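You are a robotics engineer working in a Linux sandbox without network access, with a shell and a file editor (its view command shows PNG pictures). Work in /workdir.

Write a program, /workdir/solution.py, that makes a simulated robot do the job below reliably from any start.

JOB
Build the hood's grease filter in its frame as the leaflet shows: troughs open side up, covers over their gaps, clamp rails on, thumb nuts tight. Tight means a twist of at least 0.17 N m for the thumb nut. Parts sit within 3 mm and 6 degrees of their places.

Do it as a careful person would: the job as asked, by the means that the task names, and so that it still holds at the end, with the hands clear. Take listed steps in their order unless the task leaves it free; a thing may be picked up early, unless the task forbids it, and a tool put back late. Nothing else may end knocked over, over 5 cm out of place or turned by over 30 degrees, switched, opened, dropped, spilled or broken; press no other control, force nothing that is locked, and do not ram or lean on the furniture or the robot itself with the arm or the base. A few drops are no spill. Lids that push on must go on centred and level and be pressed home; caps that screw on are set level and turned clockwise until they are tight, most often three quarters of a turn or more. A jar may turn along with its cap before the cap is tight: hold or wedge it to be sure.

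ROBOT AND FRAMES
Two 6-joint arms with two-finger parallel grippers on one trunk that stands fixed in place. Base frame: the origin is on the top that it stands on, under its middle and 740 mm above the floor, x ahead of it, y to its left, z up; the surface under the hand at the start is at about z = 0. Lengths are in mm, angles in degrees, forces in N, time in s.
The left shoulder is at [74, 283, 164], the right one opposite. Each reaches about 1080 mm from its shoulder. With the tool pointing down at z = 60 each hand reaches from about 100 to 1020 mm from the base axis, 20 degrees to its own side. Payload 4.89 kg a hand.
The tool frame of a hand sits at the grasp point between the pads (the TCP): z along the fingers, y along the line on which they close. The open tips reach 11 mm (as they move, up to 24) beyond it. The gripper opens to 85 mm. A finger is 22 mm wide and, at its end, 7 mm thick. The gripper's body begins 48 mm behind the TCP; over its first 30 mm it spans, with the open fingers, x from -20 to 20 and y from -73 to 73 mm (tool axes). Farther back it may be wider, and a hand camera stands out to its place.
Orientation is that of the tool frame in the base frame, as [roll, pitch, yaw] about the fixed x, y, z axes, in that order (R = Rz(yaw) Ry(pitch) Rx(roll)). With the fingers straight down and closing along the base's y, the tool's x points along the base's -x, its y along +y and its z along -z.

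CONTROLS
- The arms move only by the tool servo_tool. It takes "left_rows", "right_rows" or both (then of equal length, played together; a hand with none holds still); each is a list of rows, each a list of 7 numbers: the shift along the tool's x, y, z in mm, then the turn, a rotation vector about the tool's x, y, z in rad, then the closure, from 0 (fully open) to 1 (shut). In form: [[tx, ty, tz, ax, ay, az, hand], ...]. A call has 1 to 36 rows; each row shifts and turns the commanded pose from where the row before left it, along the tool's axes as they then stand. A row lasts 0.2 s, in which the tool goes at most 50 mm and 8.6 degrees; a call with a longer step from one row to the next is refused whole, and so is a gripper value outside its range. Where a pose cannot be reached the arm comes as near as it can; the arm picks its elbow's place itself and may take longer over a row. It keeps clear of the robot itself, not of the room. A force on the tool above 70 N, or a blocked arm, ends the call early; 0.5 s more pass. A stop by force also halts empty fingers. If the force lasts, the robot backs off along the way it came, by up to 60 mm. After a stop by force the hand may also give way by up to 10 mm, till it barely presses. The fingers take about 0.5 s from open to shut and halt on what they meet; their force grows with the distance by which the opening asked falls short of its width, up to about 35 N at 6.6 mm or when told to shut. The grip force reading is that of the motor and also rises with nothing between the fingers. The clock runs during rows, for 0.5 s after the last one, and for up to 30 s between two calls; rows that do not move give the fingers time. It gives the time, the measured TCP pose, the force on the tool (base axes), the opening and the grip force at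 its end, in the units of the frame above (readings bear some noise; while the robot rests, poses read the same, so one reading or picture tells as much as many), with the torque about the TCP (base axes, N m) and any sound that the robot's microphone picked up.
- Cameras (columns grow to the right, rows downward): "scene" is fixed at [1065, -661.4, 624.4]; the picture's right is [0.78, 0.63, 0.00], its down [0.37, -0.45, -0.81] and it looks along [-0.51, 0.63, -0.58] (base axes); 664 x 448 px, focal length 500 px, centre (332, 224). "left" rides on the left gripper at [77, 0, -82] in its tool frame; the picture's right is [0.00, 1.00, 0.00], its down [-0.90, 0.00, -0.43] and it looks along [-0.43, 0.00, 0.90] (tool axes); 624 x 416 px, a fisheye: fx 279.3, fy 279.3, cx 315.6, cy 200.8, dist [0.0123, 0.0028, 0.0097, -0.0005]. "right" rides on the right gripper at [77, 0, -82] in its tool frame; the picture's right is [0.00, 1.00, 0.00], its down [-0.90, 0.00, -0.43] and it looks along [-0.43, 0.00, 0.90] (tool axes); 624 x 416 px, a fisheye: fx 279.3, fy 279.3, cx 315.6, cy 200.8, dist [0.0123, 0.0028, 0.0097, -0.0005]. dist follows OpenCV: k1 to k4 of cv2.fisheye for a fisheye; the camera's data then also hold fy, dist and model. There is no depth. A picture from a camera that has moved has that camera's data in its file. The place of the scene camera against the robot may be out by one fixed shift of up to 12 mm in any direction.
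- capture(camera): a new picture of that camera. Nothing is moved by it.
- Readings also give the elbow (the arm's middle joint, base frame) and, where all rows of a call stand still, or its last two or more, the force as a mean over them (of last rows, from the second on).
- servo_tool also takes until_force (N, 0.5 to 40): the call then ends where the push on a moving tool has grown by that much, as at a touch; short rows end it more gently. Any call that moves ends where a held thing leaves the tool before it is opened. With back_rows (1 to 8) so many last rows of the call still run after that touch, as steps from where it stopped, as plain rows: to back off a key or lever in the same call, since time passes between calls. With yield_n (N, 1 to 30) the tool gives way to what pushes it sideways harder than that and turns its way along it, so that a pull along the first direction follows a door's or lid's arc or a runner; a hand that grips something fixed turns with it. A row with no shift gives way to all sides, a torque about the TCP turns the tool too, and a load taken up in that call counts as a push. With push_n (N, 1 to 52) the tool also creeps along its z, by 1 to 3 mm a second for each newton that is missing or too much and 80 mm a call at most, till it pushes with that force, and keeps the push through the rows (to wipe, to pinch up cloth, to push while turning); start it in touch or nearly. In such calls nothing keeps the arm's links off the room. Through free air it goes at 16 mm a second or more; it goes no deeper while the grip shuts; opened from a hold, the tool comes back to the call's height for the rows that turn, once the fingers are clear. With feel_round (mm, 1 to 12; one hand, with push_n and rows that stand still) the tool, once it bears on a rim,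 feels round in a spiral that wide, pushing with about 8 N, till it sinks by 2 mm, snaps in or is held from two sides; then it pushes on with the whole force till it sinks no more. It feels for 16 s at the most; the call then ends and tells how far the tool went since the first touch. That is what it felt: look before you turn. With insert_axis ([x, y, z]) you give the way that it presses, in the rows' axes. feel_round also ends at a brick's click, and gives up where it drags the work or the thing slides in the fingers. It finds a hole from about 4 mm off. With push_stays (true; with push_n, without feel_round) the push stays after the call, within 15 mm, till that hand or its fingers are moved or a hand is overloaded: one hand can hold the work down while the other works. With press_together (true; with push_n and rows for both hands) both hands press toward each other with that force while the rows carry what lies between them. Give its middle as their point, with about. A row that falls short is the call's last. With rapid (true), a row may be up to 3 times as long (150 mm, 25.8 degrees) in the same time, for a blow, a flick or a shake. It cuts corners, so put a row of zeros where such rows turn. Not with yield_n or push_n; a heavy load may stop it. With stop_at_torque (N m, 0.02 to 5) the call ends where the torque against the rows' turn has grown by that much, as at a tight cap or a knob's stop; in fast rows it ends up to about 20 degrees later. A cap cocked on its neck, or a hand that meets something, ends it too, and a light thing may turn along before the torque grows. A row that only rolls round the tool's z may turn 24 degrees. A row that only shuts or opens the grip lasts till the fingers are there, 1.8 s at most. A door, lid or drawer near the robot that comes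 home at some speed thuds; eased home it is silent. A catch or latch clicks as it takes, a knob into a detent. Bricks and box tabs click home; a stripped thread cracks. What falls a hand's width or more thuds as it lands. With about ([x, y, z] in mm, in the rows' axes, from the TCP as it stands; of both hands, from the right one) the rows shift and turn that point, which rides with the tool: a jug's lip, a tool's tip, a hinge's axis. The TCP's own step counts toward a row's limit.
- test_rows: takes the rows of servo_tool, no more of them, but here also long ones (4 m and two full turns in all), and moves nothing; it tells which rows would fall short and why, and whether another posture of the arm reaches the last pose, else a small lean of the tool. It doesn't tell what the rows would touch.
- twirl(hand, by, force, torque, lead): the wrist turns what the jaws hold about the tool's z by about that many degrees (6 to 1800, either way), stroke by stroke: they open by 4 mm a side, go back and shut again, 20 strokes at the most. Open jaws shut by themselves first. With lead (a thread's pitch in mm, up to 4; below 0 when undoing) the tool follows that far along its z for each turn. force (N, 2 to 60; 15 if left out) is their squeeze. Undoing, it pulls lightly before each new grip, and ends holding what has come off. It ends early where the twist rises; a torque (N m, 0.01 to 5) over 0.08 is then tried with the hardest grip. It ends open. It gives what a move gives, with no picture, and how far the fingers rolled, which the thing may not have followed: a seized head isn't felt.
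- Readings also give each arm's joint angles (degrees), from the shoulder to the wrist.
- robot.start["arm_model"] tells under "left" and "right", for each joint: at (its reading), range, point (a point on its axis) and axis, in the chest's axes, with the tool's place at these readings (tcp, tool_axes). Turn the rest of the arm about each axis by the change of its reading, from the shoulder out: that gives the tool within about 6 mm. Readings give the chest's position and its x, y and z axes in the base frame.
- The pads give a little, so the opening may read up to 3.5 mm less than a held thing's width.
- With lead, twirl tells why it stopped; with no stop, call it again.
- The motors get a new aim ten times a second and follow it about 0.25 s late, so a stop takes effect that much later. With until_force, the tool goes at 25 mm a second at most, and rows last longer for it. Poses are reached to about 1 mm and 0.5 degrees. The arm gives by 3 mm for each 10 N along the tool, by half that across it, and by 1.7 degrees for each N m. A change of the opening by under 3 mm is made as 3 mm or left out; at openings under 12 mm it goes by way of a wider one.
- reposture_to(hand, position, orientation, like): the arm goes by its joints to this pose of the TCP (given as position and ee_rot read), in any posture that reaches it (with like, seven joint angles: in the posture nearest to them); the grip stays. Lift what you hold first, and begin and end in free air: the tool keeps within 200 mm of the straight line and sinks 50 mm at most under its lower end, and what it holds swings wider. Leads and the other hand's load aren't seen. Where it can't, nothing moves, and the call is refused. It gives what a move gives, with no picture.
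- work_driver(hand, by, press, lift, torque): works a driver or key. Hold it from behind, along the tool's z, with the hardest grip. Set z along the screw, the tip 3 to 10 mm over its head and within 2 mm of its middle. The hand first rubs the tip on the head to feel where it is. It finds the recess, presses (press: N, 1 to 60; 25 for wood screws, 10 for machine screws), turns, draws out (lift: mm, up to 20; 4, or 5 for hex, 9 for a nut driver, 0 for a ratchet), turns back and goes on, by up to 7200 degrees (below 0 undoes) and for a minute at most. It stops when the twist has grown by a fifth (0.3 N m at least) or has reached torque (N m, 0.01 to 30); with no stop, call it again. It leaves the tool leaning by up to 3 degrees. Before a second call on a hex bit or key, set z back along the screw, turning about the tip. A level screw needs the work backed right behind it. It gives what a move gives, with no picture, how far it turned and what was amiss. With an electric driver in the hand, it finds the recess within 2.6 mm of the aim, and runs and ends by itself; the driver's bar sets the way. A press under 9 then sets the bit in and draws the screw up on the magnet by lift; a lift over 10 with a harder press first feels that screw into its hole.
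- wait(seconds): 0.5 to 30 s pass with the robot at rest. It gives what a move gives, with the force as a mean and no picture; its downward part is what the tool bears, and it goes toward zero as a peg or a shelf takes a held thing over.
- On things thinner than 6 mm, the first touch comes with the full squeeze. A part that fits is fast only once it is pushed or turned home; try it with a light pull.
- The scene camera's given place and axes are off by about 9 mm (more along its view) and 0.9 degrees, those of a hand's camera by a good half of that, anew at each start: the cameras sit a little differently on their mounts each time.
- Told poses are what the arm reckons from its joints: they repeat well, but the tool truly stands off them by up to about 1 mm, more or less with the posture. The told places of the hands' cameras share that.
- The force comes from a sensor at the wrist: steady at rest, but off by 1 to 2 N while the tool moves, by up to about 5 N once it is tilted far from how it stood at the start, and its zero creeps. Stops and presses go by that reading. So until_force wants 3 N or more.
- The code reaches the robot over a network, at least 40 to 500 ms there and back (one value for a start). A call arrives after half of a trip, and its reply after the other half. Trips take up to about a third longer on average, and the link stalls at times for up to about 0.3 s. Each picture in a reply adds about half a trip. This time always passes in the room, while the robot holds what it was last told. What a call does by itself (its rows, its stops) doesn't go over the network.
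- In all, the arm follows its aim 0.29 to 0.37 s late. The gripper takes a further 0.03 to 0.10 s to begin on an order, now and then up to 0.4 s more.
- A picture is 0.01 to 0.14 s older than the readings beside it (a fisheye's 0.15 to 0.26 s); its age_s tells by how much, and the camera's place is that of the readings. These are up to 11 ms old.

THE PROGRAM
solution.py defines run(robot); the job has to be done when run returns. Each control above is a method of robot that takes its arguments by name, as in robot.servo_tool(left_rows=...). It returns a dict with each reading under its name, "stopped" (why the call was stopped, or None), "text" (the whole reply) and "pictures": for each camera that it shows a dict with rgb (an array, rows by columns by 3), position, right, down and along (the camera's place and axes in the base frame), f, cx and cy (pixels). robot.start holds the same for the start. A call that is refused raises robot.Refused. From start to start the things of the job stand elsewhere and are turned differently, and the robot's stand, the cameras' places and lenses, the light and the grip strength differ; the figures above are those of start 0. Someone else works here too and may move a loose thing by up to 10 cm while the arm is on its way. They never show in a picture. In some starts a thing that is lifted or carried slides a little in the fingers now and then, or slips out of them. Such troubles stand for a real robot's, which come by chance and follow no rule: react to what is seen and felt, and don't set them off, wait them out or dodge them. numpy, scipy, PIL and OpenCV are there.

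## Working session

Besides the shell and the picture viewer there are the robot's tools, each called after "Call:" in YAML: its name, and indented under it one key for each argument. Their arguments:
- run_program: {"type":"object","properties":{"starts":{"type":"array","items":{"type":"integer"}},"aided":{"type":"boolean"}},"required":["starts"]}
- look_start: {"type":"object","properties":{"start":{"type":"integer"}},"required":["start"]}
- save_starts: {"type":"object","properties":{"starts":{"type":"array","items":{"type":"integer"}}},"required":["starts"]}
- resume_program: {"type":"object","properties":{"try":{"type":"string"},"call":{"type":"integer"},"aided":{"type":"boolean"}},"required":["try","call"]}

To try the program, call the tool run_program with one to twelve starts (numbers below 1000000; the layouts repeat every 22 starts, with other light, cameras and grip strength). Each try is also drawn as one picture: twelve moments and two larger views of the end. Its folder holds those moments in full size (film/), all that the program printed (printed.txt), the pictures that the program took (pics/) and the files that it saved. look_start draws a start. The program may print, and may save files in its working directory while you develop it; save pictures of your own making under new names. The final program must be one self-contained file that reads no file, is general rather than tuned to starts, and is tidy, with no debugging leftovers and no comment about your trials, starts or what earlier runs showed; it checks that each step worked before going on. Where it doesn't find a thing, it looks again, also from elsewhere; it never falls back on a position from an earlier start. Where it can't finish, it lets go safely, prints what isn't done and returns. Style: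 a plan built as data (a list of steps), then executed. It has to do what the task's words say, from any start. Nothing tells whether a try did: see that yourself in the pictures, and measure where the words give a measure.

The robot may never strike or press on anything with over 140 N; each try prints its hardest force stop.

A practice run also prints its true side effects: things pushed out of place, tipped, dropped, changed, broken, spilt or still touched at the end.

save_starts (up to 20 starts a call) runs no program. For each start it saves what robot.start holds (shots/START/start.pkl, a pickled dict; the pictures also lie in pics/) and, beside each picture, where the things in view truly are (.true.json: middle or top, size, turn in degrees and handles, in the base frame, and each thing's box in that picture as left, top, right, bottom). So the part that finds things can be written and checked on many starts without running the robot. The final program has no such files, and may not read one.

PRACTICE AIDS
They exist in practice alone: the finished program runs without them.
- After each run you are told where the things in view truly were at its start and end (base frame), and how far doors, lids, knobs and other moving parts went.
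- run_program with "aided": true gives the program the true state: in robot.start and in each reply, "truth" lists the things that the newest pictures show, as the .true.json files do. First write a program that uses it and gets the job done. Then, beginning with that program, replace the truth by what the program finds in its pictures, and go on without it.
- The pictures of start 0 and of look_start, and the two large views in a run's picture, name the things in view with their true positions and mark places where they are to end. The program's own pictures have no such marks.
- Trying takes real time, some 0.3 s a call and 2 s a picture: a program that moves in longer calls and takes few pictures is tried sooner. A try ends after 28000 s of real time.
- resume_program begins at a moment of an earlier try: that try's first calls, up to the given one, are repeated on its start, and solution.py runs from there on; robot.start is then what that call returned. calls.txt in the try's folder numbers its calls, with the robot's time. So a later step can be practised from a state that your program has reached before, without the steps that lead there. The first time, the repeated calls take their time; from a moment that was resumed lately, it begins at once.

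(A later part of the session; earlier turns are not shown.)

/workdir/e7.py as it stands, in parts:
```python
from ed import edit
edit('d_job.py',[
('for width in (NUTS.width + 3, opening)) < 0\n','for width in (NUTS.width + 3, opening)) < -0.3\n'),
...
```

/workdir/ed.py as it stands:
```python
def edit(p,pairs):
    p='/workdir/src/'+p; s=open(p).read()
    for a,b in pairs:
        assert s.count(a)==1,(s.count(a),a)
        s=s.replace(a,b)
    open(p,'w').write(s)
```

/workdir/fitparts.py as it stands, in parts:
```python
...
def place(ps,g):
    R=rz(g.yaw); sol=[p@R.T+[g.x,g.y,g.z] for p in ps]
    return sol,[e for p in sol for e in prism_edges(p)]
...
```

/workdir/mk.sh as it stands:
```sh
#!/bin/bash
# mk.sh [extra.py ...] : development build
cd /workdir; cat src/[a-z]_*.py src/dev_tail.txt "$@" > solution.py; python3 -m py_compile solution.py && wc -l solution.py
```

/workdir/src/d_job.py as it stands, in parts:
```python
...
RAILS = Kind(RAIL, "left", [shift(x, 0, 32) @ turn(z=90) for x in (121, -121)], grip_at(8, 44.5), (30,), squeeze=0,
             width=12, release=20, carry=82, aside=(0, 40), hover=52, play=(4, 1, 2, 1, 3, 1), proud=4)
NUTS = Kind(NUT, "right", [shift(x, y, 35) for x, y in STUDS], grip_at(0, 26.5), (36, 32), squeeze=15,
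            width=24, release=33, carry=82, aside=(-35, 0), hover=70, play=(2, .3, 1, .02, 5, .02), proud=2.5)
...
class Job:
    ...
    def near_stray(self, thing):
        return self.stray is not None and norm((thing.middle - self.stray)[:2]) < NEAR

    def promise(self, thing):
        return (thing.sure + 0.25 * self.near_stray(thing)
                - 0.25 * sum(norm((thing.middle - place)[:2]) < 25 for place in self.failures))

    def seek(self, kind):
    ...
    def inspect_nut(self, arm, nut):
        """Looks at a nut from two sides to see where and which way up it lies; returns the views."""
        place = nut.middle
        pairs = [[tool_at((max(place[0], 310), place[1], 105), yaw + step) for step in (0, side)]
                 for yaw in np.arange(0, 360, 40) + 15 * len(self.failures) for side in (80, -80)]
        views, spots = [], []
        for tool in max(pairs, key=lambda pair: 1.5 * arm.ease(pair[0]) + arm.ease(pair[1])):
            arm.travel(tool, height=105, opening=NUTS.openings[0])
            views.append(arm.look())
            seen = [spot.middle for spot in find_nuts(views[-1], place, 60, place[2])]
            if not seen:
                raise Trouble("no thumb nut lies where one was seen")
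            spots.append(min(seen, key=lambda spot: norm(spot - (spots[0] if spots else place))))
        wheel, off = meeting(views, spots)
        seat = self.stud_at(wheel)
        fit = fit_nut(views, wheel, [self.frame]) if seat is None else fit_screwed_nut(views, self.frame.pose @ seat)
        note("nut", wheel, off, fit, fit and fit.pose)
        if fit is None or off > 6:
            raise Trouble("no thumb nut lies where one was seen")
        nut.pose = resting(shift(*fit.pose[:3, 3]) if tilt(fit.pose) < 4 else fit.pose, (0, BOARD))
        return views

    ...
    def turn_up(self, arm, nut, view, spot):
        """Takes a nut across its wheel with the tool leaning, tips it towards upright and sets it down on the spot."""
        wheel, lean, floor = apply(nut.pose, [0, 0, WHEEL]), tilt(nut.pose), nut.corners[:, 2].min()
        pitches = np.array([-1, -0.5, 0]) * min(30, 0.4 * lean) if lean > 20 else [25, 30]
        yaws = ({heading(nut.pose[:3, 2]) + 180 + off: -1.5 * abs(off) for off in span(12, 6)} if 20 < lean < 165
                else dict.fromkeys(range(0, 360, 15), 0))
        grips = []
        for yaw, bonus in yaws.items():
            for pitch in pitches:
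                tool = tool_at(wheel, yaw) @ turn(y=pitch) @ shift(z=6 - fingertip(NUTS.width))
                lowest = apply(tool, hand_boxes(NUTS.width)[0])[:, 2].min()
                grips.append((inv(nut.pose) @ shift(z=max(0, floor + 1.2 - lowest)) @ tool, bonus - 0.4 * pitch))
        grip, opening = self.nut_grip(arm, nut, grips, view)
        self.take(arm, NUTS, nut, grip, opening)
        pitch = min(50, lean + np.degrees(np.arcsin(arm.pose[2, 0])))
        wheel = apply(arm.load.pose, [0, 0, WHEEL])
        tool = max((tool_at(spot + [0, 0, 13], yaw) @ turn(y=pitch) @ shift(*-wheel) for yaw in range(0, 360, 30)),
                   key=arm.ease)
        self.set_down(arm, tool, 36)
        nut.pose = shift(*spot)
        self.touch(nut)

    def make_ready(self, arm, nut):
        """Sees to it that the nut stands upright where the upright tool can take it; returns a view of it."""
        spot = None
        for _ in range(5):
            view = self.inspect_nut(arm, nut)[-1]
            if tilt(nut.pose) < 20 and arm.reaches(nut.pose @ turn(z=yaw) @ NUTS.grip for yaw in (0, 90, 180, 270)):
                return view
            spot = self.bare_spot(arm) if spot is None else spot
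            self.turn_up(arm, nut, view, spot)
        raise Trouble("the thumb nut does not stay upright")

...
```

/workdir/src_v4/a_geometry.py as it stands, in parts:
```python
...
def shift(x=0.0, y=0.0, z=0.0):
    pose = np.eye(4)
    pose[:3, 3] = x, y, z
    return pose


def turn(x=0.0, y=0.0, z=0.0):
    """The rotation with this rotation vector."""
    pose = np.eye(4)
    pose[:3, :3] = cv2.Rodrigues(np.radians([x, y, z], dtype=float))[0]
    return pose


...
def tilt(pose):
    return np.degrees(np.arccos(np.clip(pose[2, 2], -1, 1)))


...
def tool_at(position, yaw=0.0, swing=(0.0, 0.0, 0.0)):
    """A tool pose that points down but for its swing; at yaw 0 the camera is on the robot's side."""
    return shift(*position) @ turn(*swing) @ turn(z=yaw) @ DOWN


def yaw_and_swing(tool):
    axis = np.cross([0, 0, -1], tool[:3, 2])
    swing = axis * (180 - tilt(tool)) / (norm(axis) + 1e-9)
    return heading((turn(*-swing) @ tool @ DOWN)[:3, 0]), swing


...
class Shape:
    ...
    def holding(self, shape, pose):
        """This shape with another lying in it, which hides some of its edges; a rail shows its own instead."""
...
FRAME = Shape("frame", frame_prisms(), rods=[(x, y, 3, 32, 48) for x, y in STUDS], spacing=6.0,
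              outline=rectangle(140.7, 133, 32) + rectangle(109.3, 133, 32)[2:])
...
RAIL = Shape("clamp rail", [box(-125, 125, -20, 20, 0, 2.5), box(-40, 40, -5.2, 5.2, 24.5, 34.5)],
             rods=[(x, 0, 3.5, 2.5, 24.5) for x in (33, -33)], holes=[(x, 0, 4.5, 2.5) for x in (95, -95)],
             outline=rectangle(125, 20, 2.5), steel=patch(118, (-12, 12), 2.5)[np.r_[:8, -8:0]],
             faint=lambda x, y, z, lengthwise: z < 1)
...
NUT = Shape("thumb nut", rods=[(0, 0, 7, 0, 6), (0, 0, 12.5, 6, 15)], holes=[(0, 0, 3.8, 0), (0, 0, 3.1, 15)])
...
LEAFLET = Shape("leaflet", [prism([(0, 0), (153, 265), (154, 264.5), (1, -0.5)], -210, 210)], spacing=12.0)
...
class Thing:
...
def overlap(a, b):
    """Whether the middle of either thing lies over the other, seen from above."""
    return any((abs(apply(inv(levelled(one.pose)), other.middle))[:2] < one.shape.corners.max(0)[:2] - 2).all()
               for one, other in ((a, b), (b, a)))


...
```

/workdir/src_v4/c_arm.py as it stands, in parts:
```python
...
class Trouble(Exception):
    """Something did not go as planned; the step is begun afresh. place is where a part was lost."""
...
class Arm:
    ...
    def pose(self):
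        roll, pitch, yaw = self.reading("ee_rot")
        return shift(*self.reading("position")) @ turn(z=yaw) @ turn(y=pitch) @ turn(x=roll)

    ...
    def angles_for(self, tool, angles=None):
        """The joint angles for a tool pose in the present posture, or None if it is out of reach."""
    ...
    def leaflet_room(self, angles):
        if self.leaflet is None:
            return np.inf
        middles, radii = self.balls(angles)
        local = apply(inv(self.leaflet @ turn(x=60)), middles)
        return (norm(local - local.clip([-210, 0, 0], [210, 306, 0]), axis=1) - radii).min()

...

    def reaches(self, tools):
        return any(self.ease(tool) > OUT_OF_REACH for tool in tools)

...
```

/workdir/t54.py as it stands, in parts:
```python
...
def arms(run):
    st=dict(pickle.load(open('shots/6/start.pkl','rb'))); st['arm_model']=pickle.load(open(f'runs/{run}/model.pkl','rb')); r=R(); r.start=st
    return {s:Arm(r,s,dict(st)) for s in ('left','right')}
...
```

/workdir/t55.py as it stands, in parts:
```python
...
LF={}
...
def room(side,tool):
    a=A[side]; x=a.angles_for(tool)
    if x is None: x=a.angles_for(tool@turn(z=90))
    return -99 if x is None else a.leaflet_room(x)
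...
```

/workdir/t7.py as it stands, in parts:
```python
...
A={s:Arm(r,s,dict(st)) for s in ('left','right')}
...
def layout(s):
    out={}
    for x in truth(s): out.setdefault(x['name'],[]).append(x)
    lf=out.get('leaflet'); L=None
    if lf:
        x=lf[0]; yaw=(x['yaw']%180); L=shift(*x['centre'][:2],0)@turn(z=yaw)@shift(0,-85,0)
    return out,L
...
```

```bash
cd /workdir && cat > e8.py <<'E'
from ed import edit
edit('c_arm.py',[
('''    def reaches(self, tools):
''','''    def presses_leaflet(self, tool):
        angles = self.angles_for(tool)
        return angles is not None and self.leaflet_room(angles) < -2

    def reaches(self, tools):
'''),
])
edit('d_job.py',[
('''    def promise(self, thing):
        return (thing.sure + 0.25 * self.near_stray(thing)
                - 0.25 * sum(norm((thing.middle - place)[:2]) < 25 for place in self.failures))
''','''    def failures_at(self, thing):
        return sum(norm((thing.middle - place)[:2]) < 25 for place in self.failures)

    def promise(self, thing):
        return thing.sure + 0.25 * self.near_stray(thing) - 0.25 * self.failures_at(thing)
'''),
('''        pairs = [[tool_at((max(place[0], 310), place[1], 105), yaw + step) for step in (0, side)]
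''','''        lean = 18 * arm.presses_leaflet(tool_at((*place[:2], 70)))
        above = shift(max(place[0], 310), place[1]) @ turn(y=-lean)
        pairs = [[above @ tool_at((0, 0, 105 + lean / 2), yaw + step) for step in (0, side)]
'''),
('''            if tilt(nut.pose) < 20 and arm.reaches(nut.pose @ turn(z=yaw) @ NUTS.grip for yaw in (0, 90, 180, 270)):
                return view
''','''            tools = [nut.pose @ turn(z=yaw) @ NUTS.grip for yaw in (0, 90, 180, 270)]
            # Far out in front, the upright tool would lay the upper arm on the leaflet.
            too_far = (spot is None and not self.failures_at(nut) and not overlap(nut, self.frame)
                       and any(arm.presses_leaflet(tool) for tool in tools))
            if tilt(nut.pose) < 20 and arm.reaches(tools) and not too_far:
                return view
'''),
])
E
python3 e8.py; python3 chk.py; cat > t56.py <<'E'
from t55 import *
from t7 import r
import dev; dev.note=lambda *a:None
class V:
    def project(s,p): return p
    def sample(s,p): return np.full((len(p),3),100.),None
for s in range(22):
    out,_=layout(s); j=Job(r); arm=j.arms['right']; arm.leaflet=LF[s]; j.leaflet=Thing(LEAFLET,LF[s])
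    f=out['filter frame'][0]; F=shift(*f['centre'][:2])@turn(z=f['yaw']); sh=FRAME
    for seat in RAILS.seats: sh=sh.holding(RAIL,seat)
    j.frame=Thing(sh,F)
    for n in out['thumb nut']:
        nut=Thing(NUT,shift(*n['centre'][:2],n['centre'][2]-8))
        if not any(arm.presses_leaflet(nut.pose@turn(z=y)@NUTS.grip) for y in (0,90,180,270)): continue
        got=[]
        def take(arm,kind,thing,grip,opening): got.append((thing.pose@grip,opening)); raise Trouble('')
        j.take=take
        try: j.turn_up(arm,nut,V(),None)
        except Trouble: pass
        tool,o=got[0]; place=nut.middle
        lean = 18 * arm.presses_leaflet(tool_at((*place[:2], 70)))
        insp=shift(max(place[0], 310), place[1]) @ turn(y=-lean)@tool_at((0,0,105+lean/2),0)
        print('L%d'%s,n['centre'],'tilt',n['tilt'],'upright %.0f'%room('right',nut.pose@NUTS.grip) if A['right'].__setattr__('leaflet',LF[s]) is None else '', 'lean %.0f'%room('right',tool),'yaw %.0f'%yaw_and_swing(tool)[0],yaw_and_swing(tool)[1].round(),'clear %.1f'%j.room(tool,o),'insp',lean,'%.0f'%room('right',insp))
E
python3 t56.py
```

```text
undefined {'note': 1583}
attrs set()
unused []
long []
L2 [524.0, -493.0, 8.0] tilt 0 upright -3 lean 8 yaw -75 [24.  6.  0.] clear 212.8 insp 18 0
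L2 [594.0, -504.0, 8.0] tilt 0 upright -5 lean 10 yaw -75 [24.  6.  0.] clear 255.1 insp 18 -1
L2 [692.0, -351.0, 8.0] tilt 0 upright -16 lean -8 yaw 120 [-22. -12.  -0.] clear 127.8 insp 18 9
L4 [674.0, -128.0, 8.0] tilt 0 upright -4 lean 6 yaw -90 [25. -0.  0.] clear 8.9 insp 0 2
L9 [673.0, -13.0, 8.0] tilt 0 upright -9 lean 7 yaw 165 [ -6. -24.  -0.] clear 15.3 insp 0 6
L9 [682.0, 83.0, 8.0] tilt 0 upright -24 lean -1 yaw 180 [ -0. -25.  -0.] clear 26.6 insp 18 25
L14 [678.0, -194.0, 10.0] tilt 56 upright -7 lean 1 yaw 150 [-12. -22.  -0.] clear 47.5 insp 0 3
L14 [665.0, -86.0, 8.0] tilt 0 upright -8 lean 8 yaw 150 [-12. -22.  -0.] clear 22.6 insp 0 6
L16 [651.0, 49.0, 8.0] tilt 0 upright -18 lean 3 yaw 180 [ -0. -25.  -0.] clear 8.6 insp 18 30
L17 [686.0, -94.0, 8.0] tilt 0 upright -12 lean -2 yaw -75 [29.  8.  0.] clear 29.6 insp 18 20
L18 [675.0, -107.0, 8.0] tilt 0 upright -15 lean -5 yaw -75 [24.  6.  0.] clear 32.6 insp 18 9
L18 [643.0, -23.0, 8.0] tilt 0 upright -18 lean -6 yaw 165 [ -6. -24.  -0.] clear 8.8 insp 18 20
L21 [628.0, -400.0, 16.0] tilt 0 upright -29 lean -16 yaw -90 [30. -0.  0.] clear 172.1 insp 18 -27
L21 [634.0, -185.0, 8.0] tilt 0 upright -29 lean -8 yaw 135 [-21. -21.  -0.] clear 10.3 insp 18 7
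L21 [668.0, -271.0, 16.0] tilt 0 upright -38 lean -29 yaw 135 [-18. -18.  -0.] clear 57.4 insp 18 -16
L21 [655.0, -78.0, 8.0] tilt 0 upright -24 lean -7 yaw 150 [-12. -22.  -0.] clear 22.6 insp 18 13
```

```bash
cd /workdir && cat > e9.py <<'E'
from ed import edit
edit('c_arm.py',[('self.leaflet_room(angles) < -2','self.leaflet_room(angles) < -6')])
edit('d_job.py',[('if lean > 20 else [25, 30]','if lean > 20 else [25, 32, 40]'),
('tool_at((*place[:2], 70))','tool_at((*place[:2], 50))')])
E
python3 e9.py; sed -i 's/place\[:2\], 70/place[:2], 50/' t56.py; python3 t56.py
```

```text
L2 [692.0, -351.0, 8.0] tilt 0 upright -16 lean -1 yaw -90 [40. -0.  0.] clear 196.7 insp 18 9
L9 [673.0, -13.0, 8.0] tilt 0 upright -9 lean 7 yaw 165 [ -6. -24.  -0.] clear 15.3 insp 0 6
L9 [682.0, 83.0, 8.0] tilt 0 upright -24 lean -1 yaw 180 [ -0. -25.  -0.] clear 26.6 insp 18 25
L14 [678.0, -194.0, 10.0] tilt 56 upright -7 lean 1 yaw 150 [-12. -22.  -0.] clear 47.5 insp 0 3
L14 [665.0, -86.0, 8.0] tilt 0 upright -8 lean 8 yaw 150 [-12. -22.  -0.] clear 22.6 insp 0 6
L16 [651.0, 49.0, 8.0] tilt 0 upright -18 lean 3 yaw 180 [ -0. -25.  -0.] clear 8.6 insp 18 30
L17 [686.0, -94.0, 8.0] tilt 0 upright -12 lean -1 yaw -75 [31.  8.  0.] clear 30.1 insp 18 20
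L18 [675.0, -107.0, 8.0] tilt 0 upright -15 lean 2 yaw -90 [40. -0.  0.] clear 30.5 insp 18 9
L18 [643.0, -23.0, 8.0] tilt 0 upright -18 lean -6 yaw 165 [ -6. -24.  -0.] clear 8.8 insp 18 20
L21 [628.0, -400.0, 16.0] tilt 0 upright -29 lean -16 yaw -75 [31.  8.  0.] clear 172.6 insp 18 -27
L21 [634.0, -185.0, 8.0] tilt 0 upright -29 lean -7 yaw 135 [-23. -23.  -0.] clear 9.7 insp 18 7
L21 [668.0, -271.0, 16.0] tilt 0 upright -38 lean -23 yaw -90 [40. -0.  0.] clear 73.0 insp 18 -16
L21 [655.0, -78.0, 8.0] tilt 0 upright -24 lean -7 yaw 150 [-12. -22.  -0.] clear 22.6 insp 18 13
```

```bash
cd /workdir && sed -i 's/^CAP, REAL_CAP, _T0 = 1250, 10500/CAP, REAL_CAP, _T0 = 1550, 12600/' src/dev_tail.txt && grep -n "^CAP" src/dev_tail.txt && ./mk.sh && cp -r src src_v5
```

```text
23:CAP, REAL_CAP, _T0 = 1550, 12600, time.time()
1720 solution.py
```

Call:
run_program:
  starts: [2201,2202,2204,2207,2209,2211,2213,2214,2216,2217,2220,2221]
  aided: true

```text
start 2201: the program ran to its end; ended at 1035 s after 628 calls; force stops 0; side effects: none; picture: runs/021_start2201/film.png
truly, at the start (base frame, mm): filter frame middle [501.0, 8.0, 24.0], turned 91.0 degrees; baffle trough middle [574.0, -277.0, 17.0], turned 91.0 degrees; baffle trough middle [508.0, -279.0, 17.0], turned 91.0 degrees; baffle trough middle [442.0, -280.0, 17.0], turned 91.0 degrees; baffle trough middle [376.0, -282.0, 17.0], turned 91.0 degrees; baffle cover middle [505.0, 315.0, 17.0], turned 90.0 degrees; baffle cover middle [439.0, 315.0, 17.0], turned 90.0 degrees; baffle cover middle [373.0, 315.0, 17.0], turned 90.0 degrees; clamp rail middle [646.0, 298.0, 26.0], turned -82.0 degrees; clamp rail middle [571.0, 315.0, 26.0], turned 90.0 degrees; thumb nut middle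 [638.0, -239.0, 16.0], turned -37.0 degrees; thumb nut middle [648.0, -456.0, 8.0], turned -14.0 degrees; thumb nut middle [671.0, -111.0, 8.0], turned 158.0 degrees; thumb nut middle [583.0, -447.0, 8.0], turned 79.0 degrees; cover board middle [505.0, 315.0, 4.0], turned 90.0 degrees; trough board middle [508.0, -279.0, 4.0], turned 91.0 degrees
truly, at the end (base frame, mm): filter frame middle [500.0, 8.0, 24.0], turned 90.0 degrees; baffle trough middle [471.0, 7.0, 12.0], turned 90.0 degrees; baffle trough middle [410.0, 7.0, 12.0], turned 90.0 degrees; baffle trough middle [591.0, 8.0, 12.0], turned 90.0 degrees; baffle trough middle [530.0, 8.0, 12.0], turned -90.0 degrees; baffle cover middle [500.0, 7.0, 23.0], turned -90.0 degrees; baffle cover middle [560.0, 8.0, 23.0], turned 91.0 degrees; baffle cover middle [440.0, 6.0, 23.0], turned -90.0 degrees; clamp rail middle [501.0, 128.0, 50.0], turned 0.0 degrees; clamp rail middle [501.0, -113.0, 50.0], turned 0.0 degrees; thumb nut middle [596.0, -113.0, 43.0], turned -2.0 degrees; thumb nut middle [595.0, 129.0, 43.0], turned -126.0 degrees; thumb nut middle [406.0, -114.0, 43.0], turned 88.0 degrees; thumb nut middle [405.0, 128.0, 43.0], turned -26.0 degrees
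trough 2: the trough is not where it was
cover 1: the cover has left the left hand
thumb nut 4: no thumb nut lies where one was seen

start 2202: the program ran to its end; ended at 1227 s after 657 calls; force stops 0; side effects: none; picture: runs/021_start2202/film.png
truly, at the start (base frame, mm): filter frame middle [470.0, 10.0, 24.0], turned 89.0 degrees; baffle trough middle [572.0, -285.0, 17.0], turned 87.0 degrees; baffle trough middle [506.0, -282.0, 17.0], turned 87.0 degrees; baffle trough middle [440.0, -279.0, 17.0], turned 87.0 degrees; baffle trough middle [375.0, -276.0, 17.0], turned 87.0 degrees; baffle cover middle [509.0, 319.0, 17.0], turned 90.0 degrees; baffle cover middle [443.0, 319.0, 17.0], turned 90.0 degrees; baffle cover middle [377.0, 319.0, 17.0], turned 90.0 degrees; clamp rail middle [641.0, 318.0, 26.0], turned 90.0 degrees; clamp rail middle [575.0, 319.0, 26.0], turned 90.0 degrees; thumb nut middle [524.0, -493.0, 8.0], turned -1.0 degrees; thumb nut middle [594.0, -504.0, 8.0], turned 54.0 degrees; thumb nut middle [659.0, 20.0, 8.0], turned -1.0 degrees; thumb nut middle [692.0, -351.0, 8.0], turned 31.0 degrees; cover board middle [509.0, 319.0, 4.0], turned 90.0 degrees; trough board middle [506.0, -282.0, 4.0], turned 87.0 degrees
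truly, at the end (base frame, mm): filter frame middle [468.0, 7.0, 24.0], turned 89.0 degrees; baffle trough middle [378.0, 9.0, 12.0], turned 89.0 degrees; baffle trough middle [437.0, 8.0, 12.0], turned 89.0 degrees; baffle trough middle [558.0, 6.0, 12.0], turned 89.0 degrees; baffle trough middle [498.0, 6.0, 12.0], turned 89.0 degrees; baffle cover middle [409.0, 8.0, 23.0], turned -91.0 degrees; baffle cover middle [469.0, 8.0, 23.0], turned -91.0 degrees; baffle cover middle [528.0, 6.0, 23.0], turned -91.0 degrees; clamp rail middle [465.0, -113.0, 50.0], turned -1.0 degrees; clamp rail middle [471.0, 128.0, 50.0], turned -1.0 degrees; thumb nut middle [375.0, 130.0, 43.0], turned 130.0 degrees; thumb nut middle [565.0, 126.0, 43.0], turned -162.0 degrees; thumb nut middle [560.0, -116.0, 43.0], turned -143.0 degrees; thumb nut middle [370.0, -112.0, 43.0], turned -3.0 degrees
thumb nut 3: the thumb nut has left the right hand

start 2204: the program ran to its end; ended at 1101 s after 623 calls; force stops 0; side effects: none; picture: runs/021_start2204/film.png
truly, at the start (base frame, mm): filter frame middle [487.0, 7.0, 24.0], turned 95.0 degrees; baffle trough middle [571.0, -295.0, 17.0], turned 90.0 degrees; baffle trough middle [505.0, -295.0, 17.0], turned 90.0 degrees; baffle trough middle [439.0, -295.0, 17.0], turned 90.0 degrees; baffle trough middle [373.0, -295.0, 17.0], turned 90.0 degrees; baffle cover middle [505.0, 315.0, 17.0], turned 90.0 degrees; baffle cover middle [439.0, 315.0, 17.0], turned 90.0 degrees; baffle cover middle [373.0, 315.0, 17.0], turned 90.0 degrees; clamp rail middle [660.0, 386.0, 26.0], turned -96.0 degrees; clamp rail middle [571.0, 315.0, 26.0], turned 90.0 degrees; thumb nut middle [674.0, -128.0,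 8.0], turned 65.0 degrees; thumb nut middle [641.0, -265.0, 16.0], turned -138.0 degrees; thumb nut middle [433.0, -429.0, 8.0], turned -19.0 degrees; thumb nut middle [612.0, -456.0, 8.0], turned 108.0 degrees; cover board middle [505.0, 315.0, 4.0], turned 90.0 degrees; trough board middle [505.0, -295.0, 4.0], turned 90.0 degrees
truly, at the end (base frame, mm): filter frame middle [486.0, 7.0, 24.0], turned 95.0 degrees; baffle trough middle [396.0, -1.0, 12.0], turned 95.0 degrees; baffle trough middle [456.0, 3.0, 12.0], turned 95.0 degrees; baffle trough middle [516.0, 10.0, 12.0], turned 95.0 degrees; baffle trough middle [575.0, 14.0, 12.0], turned 95.0 degrees; baffle cover middle [426.0, 1.0, 23.0], turned -85.0 degrees; baffle cover middle [545.0, 11.0, 23.0], turned 95.0 degrees; baffle cover middle [486.0, 7.0, 23.0], turned -85.0 degrees; clamp rail middle [495.0, -113.0, 50.0], turned -175.0 degrees; clamp rail middle [476.0, 127.0, 50.0], turned 5.0 degrees; thumb nut middle [402.0, -122.0, 43.0], turned 178.0 degrees; thumb nut middle [591.0, -106.0, 43.0], turned -132.0 degrees; thumb nut middle [570.0, 135.0, 43.0], turned 97.0 degrees; thumb nut middle [381.0, 119.0, 43.0], turned -135.0 degrees
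trough 4: the trough is not where it was

start 2207: the program ran to its end; ended at 1553 s after 746 calls; force stops 7, the hardest at 89 N; side effects: none; picture: runs/021_start2207/film.png
truly, at the start (base frame, mm): filter frame middle [522.0, 12.0, 24.0], turned 93.0 degrees; baffle trough middle [572.0, -299.0, 17.0], turned 95.0 degrees; baffle trough middle [506.0, -304.0, 17.0], turned 95.0 degrees; baffle trough middle [440.0, -310.0, 17.0], turned 95.0 degrees; baffle trough middle [375.0, -315.0, 17.0], turned 95.0 degrees; baffle cover middle [507.0, 315.0, 17.0], turned 92.0 degrees; baffle cover middle [441.0, 313.0, 17.0], turned 92.0 degrees; baffle cover middle [375.0, 311.0, 17.0], turned 92.0 degrees; clamp rail middle [639.0, 319.0, 26.0], turned 92.0 degrees; clamp rail middle [573.0, 317.0, 26.0], turned 92.0 degrees; thumb nut middle [699.0, -57.0, 8.0], turned -9.0 degrees; thumb nut middle [671.0, -295.0, 16.0], turned 91.0 degrees; thumb nut middle [638.0, -222.0, 16.0], turned 161.0 degrees; thumb nut middle [674.0, -393.0, 16.0], turned -31.0 degrees; cover board middle [507.0, 315.0, 4.0], turned 92.0 degrees; trough board middle [506.0, -304.0, 4.0], turned 95.0 degrees
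truly, at the end (base frame, mm): filter frame middle [521.0, 11.0, 24.0], turned 93.0 degrees; baffle trough middle [431.0, 7.0, 12.0], turned 93.0 degrees; baffle trough middle [490.0, 10.0, 12.0], turned 93.0 degrees; baffle trough middle [610.0, 16.0, 12.0], turned 93.0 degrees; baffle trough middle [551.0, 13.0, 12.0], turned 93.0 degrees; baffle cover middle [460.0, 7.0, 23.0], turned -87.0 degrees; baffle cover middle [520.0, 11.0, 23.0], turned 93.0 degrees; baffle cover middle [581.0, 14.0, 23.0], turned 93.0 degrees; clamp rail middle [514.0, 133.0, 50.0], turned 3.0 degrees; clamp rail middle [526.0, -110.0, 50.0], turned -177.0 degrees; thumb nut middle [432.0, -115.0, 43.0], turned -139.0 degrees; thumb nut middle [420.0, 127.0, 43.0], turned -93.0 degrees; thumb nut middle [622.0, -105.0, 43.0], turned -55.0 degrees; thumb nut middle [479.0, -147.0, 10.0], turned 31.0 degrees; trough board middle [506.0, -304.0, 4.0], turned 95.0 degrees; leaflet middle [195.0, 77.0, 133.0], turned 84.0 degrees
thumb nut 4: the thumb nut has left the right hand
thumb nut 4: the thumb nut has left the right hand
thumb nut 4: the right arm fell short of [ 494. -146.   47.]: stopped in row 2 (right hand): the force on the tool passed its limit at 75 N (the readings are from after the stop); the commanded pose is now the measured one
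thumb nut 4: the right arm fell short of [ 493. -146.   48.]: stopped in row 28 (right hand): the force on the tool passed its limit at 89 N (the readings are from after the stop); the commanded pose is now the measured one
thumb nut 4: the right arm fell short of [ 493. -146.   47.]: stopped in row 28 (right hand): the force on the tool passed its limit at 87 N (the readings are from after the stop); the commanded pose is now the measured one
thumb nut 4: the right arm fell short of [ 493. -146.   48.]: stopped in row 28 (right hand): the force on the tool passed its limit at 78 N (the readings are from after the stop); the commanded pose is now the measured one
thumb nut 4: the right arm fell short of [ 493. -147.   49.]: stopped in row 28 (right hand): the force on the tool passed its limit at 70 N (the readings are from after the stop); the commanded pose is now the measured one
thumb nut 4: the right arm fell short of [ 493. -146.   47.]: stopped in row 28 (right hand): the force on the tool passed its limit at 80 N (the readings are from after the stop); the commanded pose is now the measured one
thumb nut 4: the right arm fell short of [ 493. -147.   48.]: stopped in row 27 (right hand): the force on the tool passed its limit at 70 N (the readings are from after the stop); the commanded pose is now the measured one

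start 2209: the program ran to its end; ended at 1276 s after 704 calls; force stops 0; side effects: none; picture: runs/021_start2209/film.png
truly, at the start (base frame, mm): filter frame middle [485.0, 11.0, 24.0], turned 90.0 degrees; baffle trough middle [574.0, -319.0, 17.0], turned 87.0 degrees; baffle trough middle [508.0, -316.0, 17.0], turned 87.0 degrees; baffle trough middle [442.0, -313.0, 17.0], turned 87.0 degrees; baffle trough middle [376.0, -310.0, 17.0], turned 87.0 degrees; baffle cover middle [505.0, 315.0, 17.0], turned 90.0 degrees; baffle cover middle [439.0, 315.0, 17.0], turned 90.0 degrees; baffle cover middle [371.0, 282.0, 17.0], turned -83.0 degrees; clamp rail middle [684.0, 298.0, 23.0], turned 88.0 degrees; clamp rail middle [571.0, 315.0, 26.0], turned 90.0 degrees; thumb nut middle [489.0, -451.0, 10.0], turned 177.0 degrees; thumb nut middle [673.0, -13.0, 8.0], turned -138.0 degrees; thumb nut middle [682.0, 83.0, 8.0], turned 87.0 degrees; thumb nut middle [655.0, -107.0, 8.0], turned 93.0 degrees; cover board middle [505.0, 315.0, 4.0], turned 90.0 degrees; trough board middle [508.0, -316.0, 4.0], turned 87.0 degrees
truly, at the end (base frame, mm): filter frame middle [485.0, 9.0, 24.0], turned 90.0 degrees; baffle trough middle [515.0, 9.0, 12.0], turned 90.0 degrees; baffle trough middle [394.0, 9.0, 12.0], turned 90.0 degrees; baffle trough middle [575.0, 10.0, 12.0], turned 90.0 degrees; baffle trough middle [455.0, 9.0, 12.0], turned 90.0 degrees; baffle cover middle [424.0, 9.0, 23.0], turned -90.0 degrees; baffle cover middle [544.0, 9.0, 23.0], turned 90.0 degrees; baffle cover middle [484.0, 9.0, 23.0], turned 90.0 degrees; clamp rail middle [485.0, -112.0, 50.0], turned 0.0 degrees; clamp rail middle [485.0, 131.0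, 50.0], turned 0.0 degrees; thumb nut middle [580.0, 130.0, 43.0], turned 10.0 degrees; thumb nut middle [580.0, -112.0, 43.0], turned -99.0 degrees; thumb nut middle [390.0, -112.0, 43.0], turned 132.0 degrees; thumb nut middle [390.0, 130.0, 43.0], turned -87.0 degrees

start 2211: the program ran to its end; ended at 1231 s after 562 calls; force stops 0; side effects: none; picture: runs/021_start2211/film.png
truly, at the start (base frame, mm): filter frame middle [495.0, 110.0, 24.0], turned 90.0 degrees; baffle trough middle [571.0, -195.0, 17.0], turned 90.0 degrees; baffle trough middle [505.0, -195.0, 17.0], turned 90.0 degrees; baffle trough middle [439.0, -195.0, 17.0], turned 90.0 degrees; baffle trough middle [373.0, -195.0, 17.0], turned 90.0 degrees; baffle cover middle [508.0, 417.0, 17.0], turned 88.0 degrees; baffle cover middle [442.0, 420.0, 17.0], turned 88.0 degrees; baffle cover middle [376.0, 422.0, 17.0], turned 88.0 degrees; clamp rail middle [640.0, 413.0, 26.0], turned 88.0 degrees; clamp rail middle [574.0, 415.0, 26.0], turned 88.0 degrees; thumb nut middle [468.0, -388.0, 8.0], turned -62.0 degrees; thumb nut middle [663.0, 26.0, 8.0], turned -87.0 degrees; thumb nut middle [394.0, -62.0, 11.0], turned -136.0 degrees; thumb nut middle [674.0, 158.0, 8.0], turned 83.0 degrees; cover board middle [508.0, 417.0, 4.0], turned 88.0 degrees; trough board middle [505.0, -195.0, 4.0], turned 90.0 degrees
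truly, at the end (base frame, mm): filter frame middle [495.0, 109.0, 24.0], turned 90.0 degrees; baffle trough middle [405.0, 110.0, 12.0], turned 90.0 degrees; baffle trough middle [526.0, 109.0, 12.0], turned 90.0 degrees; baffle trough middle [585.0, 109.0, 12.0], turned 90.0 degrees; baffle trough middle [465.0, 110.0, 12.0], turned 90.0 degrees; baffle cover middle [434.0, 109.0, 23.0], turned 90.0 degrees; baffle cover middle [494.0, 108.0, 23.0], turned 90.0 degrees; baffle cover middle [555.0, 109.0, 23.0], turned 90.0 degrees; clamp rail middle [495.0, 230.0, 50.0], turned 0.0 degrees; clamp rail middle [496.0, -12.0, 50.0], turned 0.0 degrees; thumb nut middle [400.0, 230.0, 43.0], turned 137.0 degrees; thumb nut middle [400.0, -12.0, 43.0], turned -103.0 degrees; thumb nut middle [590.0, 230.0, 43.0], turned 56.0 degrees; thumb nut middle [590.0, -12.0, 43.0], turned 130.0 degrees
trough 2: the trough is not where it was

start 2213: the program ran to its end; ended at 1069 s after 663 calls; force stops 0; side effects: none; picture: runs/021_start2213/film.png
truly, at the start (base frame, mm): filter frame middle [480.0, 3.0, 24.0], turned 88.0 degrees; baffle trough middle [571.0, -295.0, 17.0], turned 90.0 degrees; baffle trough middle [505.0, -295.0, 17.0], turned 90.0 degrees; baffle trough middle [439.0, -270.0, 17.0], turned -85.0 degrees; baffle trough middle [373.0, -295.0, 17.0], turned 90.0 degrees; baffle cover middle [505.0, 306.0, 17.0], turned 91.0 degrees; baffle cover middle [439.0, 305.0, 17.0], turned 91.0 degrees; baffle cover middle [373.0, 304.0, 17.0], turned 91.0 degrees; clamp rail middle [668.0, 322.0, 26.0], turned -100.0 degrees; clamp rail middle [571.0, 306.0, 26.0], turned 91.0 degrees; thumb nut middle [692.0, -355.0, 8.0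], turned 51.0 degrees; thumb nut middle [684.0, -214.0, 8.0], turned -111.0 degrees; thumb nut middle [662.0, -35.0, 8.0], turned 37.0 degrees; thumb nut middle [538.0, -490.0, 8.0], turned 135.0 degrees; trough board middle [505.0, -295.0, 4.0], turned 90.0 degrees; cover board middle [505.0, 306.0, 4.0], turned 91.0 degrees
truly, at the end (base frame, mm): filter frame middle [479.0, 1.0, 24.0], turned 88.0 degrees; baffle trough middle [388.0, 5.0, 12.0], turned 88.0 degrees; baffle trough middle [449.0, 3.0, 12.0], turned 88.0 degrees; baffle trough middle [568.0, -2.0, 12.0], turned -92.0 degrees; baffle trough middle [509.0, 0.0, 12.0], turned 88.0 degrees; baffle cover middle [419.0, 4.0, 23.0], turned -92.0 degrees; baffle cover middle [479.0, 1.0, 23.0], turned -92.0 degrees; baffle cover middle [539.0, -1.0, 23.0], turned -93.0 degrees; clamp rail middle [473.0, -120.0, 50.0], turned 178.0 degrees; clamp rail middle [484.0, 123.0, 50.0], turned -2.0 degrees; thumb nut middle [578.0, 118.0, 43.0], turned 51.0 degrees; thumb nut middle [379.0, -116.0, 43.0], turned 42.0 degrees; thumb nut middle [569.0, -123.0, 43.0], turned 125.0 degrees; thumb nut middle [389.0, 126.0, 43.0], turned -100.0 degrees
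clamp rail 2: no clamp rail lies where one was seen

start 2214: the program ran to its end; ended at 1370 s after 707 calls; force stops 0; side effects: none; picture: runs/021_start2214/film.png
truly, at the start (base frame, mm): filter frame middle [476.0, 15.0, 24.0], turned 82.0 degrees; baffle trough middle [571.0, -295.0, 17.0], turned 90.0 degrees; baffle trough middle [505.0, -295.0, 17.0], turned 90.0 degrees; baffle trough middle [439.0, -295.0, 17.0], turned 90.0 degrees; baffle trough middle [373.0, -295.0, 17.0], turned 90.0 degrees; baffle cover middle [501.0, 346.0, 17.0], turned 91.0 degrees; baffle cover middle [435.0, 345.0, 17.0], turned 91.0 degrees; baffle cover middle [369.0, 343.0, 17.0], turned 91.0 degrees; clamp rail middle [678.0, 342.0, 24.0], turned -95.0 degrees; clamp rail middle [567.0, 347.0, 26.0], turned 91.0 degrees; thumb nut middle [202.0, -282.0, 8.0], turned 89.0 degrees; thumb nut middle [664.0, -467.0, 8.0], turned -121.0 degrees; thumb nut middle [678.0, -194.0, 10.0], turned -149.0 degrees; thumb nut middle [665.0, -86.0, 8.0], turned 76.0 degrees; trough board middle [505.0, -295.0, 4.0], turned 90.0 degrees; cover board middle [501.0, 346.0, 4.0], turned 91.0 degrees
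truly, at the end (base frame, mm): filter frame middle [476.0, 17.0, 24.0], turned 82.0 degrees; baffle trough middle [387.0, 29.0, 12.0], turned 83.0 degrees; baffle trough middle [447.0, 21.0, 12.0], turned 82.0 degrees; baffle trough middle [565.0, 6.0, 12.0], turned 82.0 degrees; baffle trough middle [506.0, 13.0, 12.0], turned 82.0 degrees; baffle cover middle [417.0, 24.0, 23.0], turned -97.0 degrees; baffle cover middle [476.0, 17.0, 23.0], turned -98.0 degrees; baffle cover middle [536.0, 8.0, 23.0], turned -98.0 degrees; clamp rail middle [461.0, -102.0, 50.0], turned 173.0 degrees; clamp rail middle [492.0, 136.0, 50.0], turned -8.0 degrees; thumb nut middle [398.0, 149.0, 43.0], turned -114.0 degrees; thumb nut middle [586.0, 124.0, 43.0], turned 5.0 degrees; thumb nut middle [366.0, -91.0, 43.0], turned -132.0 degrees; thumb nut middle [554.0, -116.0, 43.0], turned -116.0 degrees
cover 3: the cover is not where it was

start 2216: the program ran to its end; ended at 1047 s after 593 calls; force stops 0; side effects: none; picture: runs/021_start2216/film.png
truly, at the start (base frame, mm): filter frame middle [465.0, 14.0, 24.0], turned 3.0 degrees; baffle trough middle [571.0, -295.0, 17.0], turned 90.0 degrees; baffle trough middle [505.0, -295.0, 17.0], turned 90.0 degrees; baffle trough middle [439.0, -295.0, 17.0], turned 90.0 degrees; baffle trough middle [373.0, -295.0, 17.0], turned 90.0 degrees; baffle cover middle [502.0, 324.0, 17.0], turned 89.0 degrees; baffle cover middle [436.0, 325.0, 17.0], turned 89.0 degrees; baffle cover middle [370.0, 326.0, 17.0], turned 89.0 degrees; clamp rail middle [635.0, 373.0, 26.0], turned -85.0 degrees; clamp rail middle [568.0, 323.0, 26.0], turned 89.0 degrees; thumb nut middle [615.0, -428.0, 8.0],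 turned -122.0 degrees; thumb nut middle [668.0, -298.0, 16.0], turned 75.0 degrees; thumb nut middle [645.0, -350.0, 16.0], turned 20.0 degrees; thumb nut middle [651.0, 49.0, 8.0], turned -24.0 degrees; cover board middle [502.0, 324.0, 4.0], turned 89.0 degrees; trough board middle [505.0, -295.0, 4.0], turned 90.0 degrees
truly, at the end (base frame, mm): filter frame middle [464.0, 13.0, 24.0], turned 2.0 degrees; baffle trough middle [462.0, 43.0, 12.0], turned -178.0 degrees; baffle trough middle [461.0, 102.0, 12.0], turned -178.0 degrees; baffle trough middle [468.0, -77.0, 12.0], turned 2.0 degrees; baffle trough middle [465.0, -17.0, 12.0], turned -178.0 degrees; baffle cover middle [461.0, 72.0, 23.0], turned 2.0 degrees; baffle cover middle [464.0, 13.0, 23.0], turned -178.0 degrees; baffle cover middle [466.0, -48.0, 23.0], turned -177.0 degrees; clamp rail middle [584.0, 19.0, 50.0], turned -87.0 degrees; clamp rail middle [344.0, 9.0, 50.0], turned 92.0 degrees; thumb nut middle [581.0, 113.0, 43.0], turned 8.0 degrees; thumb nut middle [589.0, -77.0, 43.0], turned 80.0 degrees; thumb nut middle [339.0, 103.0, 43.0], turned 60.0 degrees; thumb nut middle [347.0, -87.0, 43.0], turned 19.0 degrees
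cover 3: the cover is not where it was

start 2217: the program ran to its end; ended at 1235 s after 613 calls; force stops 0; side effects: none; picture: runs/021_start2217/film.png
truly, at the start (base frame, mm): filter frame middle [469.0, -2.0, 24.0], turned 86.0 degrees; baffle trough middle [571.0, -295.0, 17.0], turned 90.0 degrees; baffle trough middle [505.0, -295.0, 17.0], turned 90.0 degrees; baffle trough middle [439.0, -295.0, 17.0], turned 90.0 degrees; baffle trough middle [373.0, -295.0, 17.0], turned 90.0 degrees; baffle cover middle [506.0, 333.0, 17.0], turned 89.0 degrees; baffle cover middle [440.0, 334.0, 17.0], turned 89.0 degrees; baffle cover middle [375.0, 385.0, 17.0], turned -86.0 degrees; clamp rail middle [638.0, 331.0, 26.0], turned 89.0 degrees; clamp rail middle [572.0, 332.0, 26.0], turned 89.0 degrees; thumb nut middle [621.0, -222.0, 16.0], turned -125.0 degrees; thumb nut middle [374.0, -459.0, 8.0], turned -67.0 degrees; thumb nut middle [689.0, -406.0, 8.0], turned 122.0 degrees; thumb nut middle [686.0, -94.0, 8.0], turned -144.0 degrees; trough board middle [505.0, -295.0, 4.0], turned 90.0 degrees; cover board middle [506.0, 333.0, 4.0], turned 89.0 degrees
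truly, at the end (base frame, mm): filter frame middle [467.0, -2.0, 24.0], turned 86.0 degrees; baffle trough middle [378.0, 5.0, 12.0], turned 85.0 degrees; baffle trough middle [497.0, -5.0, 12.0], turned 85.0 degrees; baffle trough middle [437.0, 0.0, 12.0], turned 86.0 degrees; baffle trough middle [557.0, -9.0, 12.0], turned -94.0 degrees; baffle cover middle [408.0, 2.0, 23.0], turned -94.0 degrees; baffle cover middle [527.0, -8.0, 23.0], turned 86.0 degrees; baffle cover middle [468.0, -3.0, 23.0], turned 85.0 degrees; clamp rail middle [459.0, -123.0, 50.0], turned -5.0 degrees; clamp rail middle [478.0, 118.0, 50.0], turned -5.0 degrees; thumb nut middle [363.0, -116.0, 43.0], turned 7.0 degrees; thumb nut middle [382.0, 126.0, 43.0], turned 65.0 degrees; thumb nut middle [572.0, 111.0, 43.0], turned -37.0 degrees; thumb nut middle [553.0, -130.0, 43.0], turned 167.0 degrees

start 2220: the program ran to its end; ended at 1176 s after 603 calls; force stops 0; side effects: none; picture: runs/021_start2220/film.png
truly, at the start (base frame, mm): filter frame middle [484.0, 10.0, 24.0], turned 94.0 degrees; baffle trough middle [571.0, -295.0, 17.0], turned 90.0 degrees; baffle trough middle [505.0, -295.0, 17.0], turned 90.0 degrees; baffle trough middle [439.0, -295.0, 17.0], turned 90.0 degrees; baffle trough middle [338.0, -375.0, 17.0], turned 63.0 degrees; baffle cover middle [494.0, 306.0, 17.0], turned 90.0 degrees; baffle cover middle [439.0, 315.0, 17.0], turned 90.0 degrees; baffle cover middle [373.0, 315.0, 17.0], turned 90.0 degrees; clamp rail middle [656.0, 407.0, 26.0], turned 101.0 degrees; clamp rail middle [571.0, 315.0, 26.0], turned 90.0 degrees; thumb nut middle [668.0, -459.0, 8.0], turned 168.0 degrees; thumb nut middle [463.0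, -472.0, 8.0], turned 179.0 degrees; thumb nut middle [620.0, -361.0, 16.0], turned -68.0 degrees; thumb nut middle [665.0, -68.0, 8.0], turned 46.0 degrees; trough board middle [505.0, -295.0, 4.0], turned 90.0 degrees; cover board middle [505.0, 315.0, 4.0], turned 90.0 degrees
truly, at the end (base frame, mm): filter frame middle [483.0, 10.0, 24.0], turned 94.0 degrees; baffle trough middle [453.0, 8.0, 12.0], turned 94.0 degrees; baffle trough middle [393.0, 4.0, 12.0], turned 94.0 degrees; baffle trough middle [573.0, 16.0, 12.0], turned 93.0 degrees; baffle trough middle [513.0, 13.0, 12.0], turned 94.0 degrees; baffle cover middle [482.0, 9.0, 23.0], turned 94.0 degrees; baffle cover middle [542.0, 13.0, 23.0], turned -87.0 degrees; baffle cover middle [423.0, 5.0, 23.0], turned -86.0 degrees; clamp rail middle [491.0, -110.0, 50.0], turned 4.0 degrees; clamp rail middle [475.0, 131.0, 50.0], turned 4.0 degrees; thumb nut middle [380.0, 124.0, 43.0], turned 59.0 degrees; thumb nut middle [570.0, 137.0, 43.0], turned -57.0 degrees; thumb nut middle [585.0, -105.0, 43.0], turned -41.0 degrees; thumb nut middle [396.0, -117.0, 43.0], turned -79.0 degrees

start 2221: the program ran to its end; ended at 1065 s after 627 calls; force stops 0; side effects: none; picture: runs/021_start2221/film.png
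truly, at the start (base frame, mm): filter frame middle [454.0, -32.0, 24.0], turned 86.0 degrees; baffle trough middle [574.0, -354.0, 17.0], turned 86.0 degrees; baffle trough middle [509.0, -349.0, 17.0], turned 86.0 degrees; baffle trough middle [443.0, -345.0, 17.0], turned 86.0 degrees; baffle trough middle [369.0, -351.0, 17.0], turned -106.0 degrees; baffle cover middle [507.0, 278.0, 17.0], turned 86.0 degrees; baffle cover middle [441.0, 283.0, 17.0], turned 86.0 degrees; baffle cover middle [375.0, 287.0, 17.0], turned 86.0 degrees; clamp rail middle [638.0, 270.0, 26.0], turned 86.0 degrees; clamp rail middle [572.0, 274.0, 26.0], turned 86.0 degrees; thumb nut middle [628.0, -400.0, 16.0], turned 37.0 degrees; thumb nut middle [634.0, -185.0, 8.0], turned -7.0 degrees; thumb nut middle [668.0, -271.0, 16.0], turned -180.0 degrees; thumb nut middle [655.0, -78.0, 8.0], turned 154.0 degrees; cover board middle [507.0, 278.0, 4.0], turned 86.0 degrees; trough board middle [509.0, -349.0, 4.0], turned 86.0 degrees
truly, at the end (base frame, mm): filter frame middle [453.0, -32.0, 24.0], turned 86.0 degrees; baffle trough middle [424.0, -30.0, 12.0], turned 87.0 degrees; baffle trough middle [484.0, -33.0, 12.0], turned 86.0 degrees; baffle trough middle [544.0, -38.0, 12.0], turned 86.0 degrees; baffle trough middle [364.0, -27.0, 12.0], turned -94.0 degrees; baffle cover middle [514.0, -35.0, 23.0], turned -94.0 degrees; baffle cover middle [393.0, -28.0, 23.0], turned -94.0 degrees; baffle cover middle [454.0, -31.0, 23.0], turned -94.0 degrees; clamp rail middle [446.0, -152.0, 50.0], turned -4.0 degrees; clamp rail middle [460.0, 88.0, 50.0], turned -4.0 degrees; thumb nut middle [366.0, 95.0, 43.0], turned -81.0 degrees; thumb nut middle [351.0, -147.0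, 43.0], turned 177.0 degrees; thumb nut middle [556.0, 83.0, 43.0], turned -82.0 degrees; thumb nut middle [540.0, -159.0, 43.0], turned -102.0 degrees
cover 1: the cover is not where it was
```

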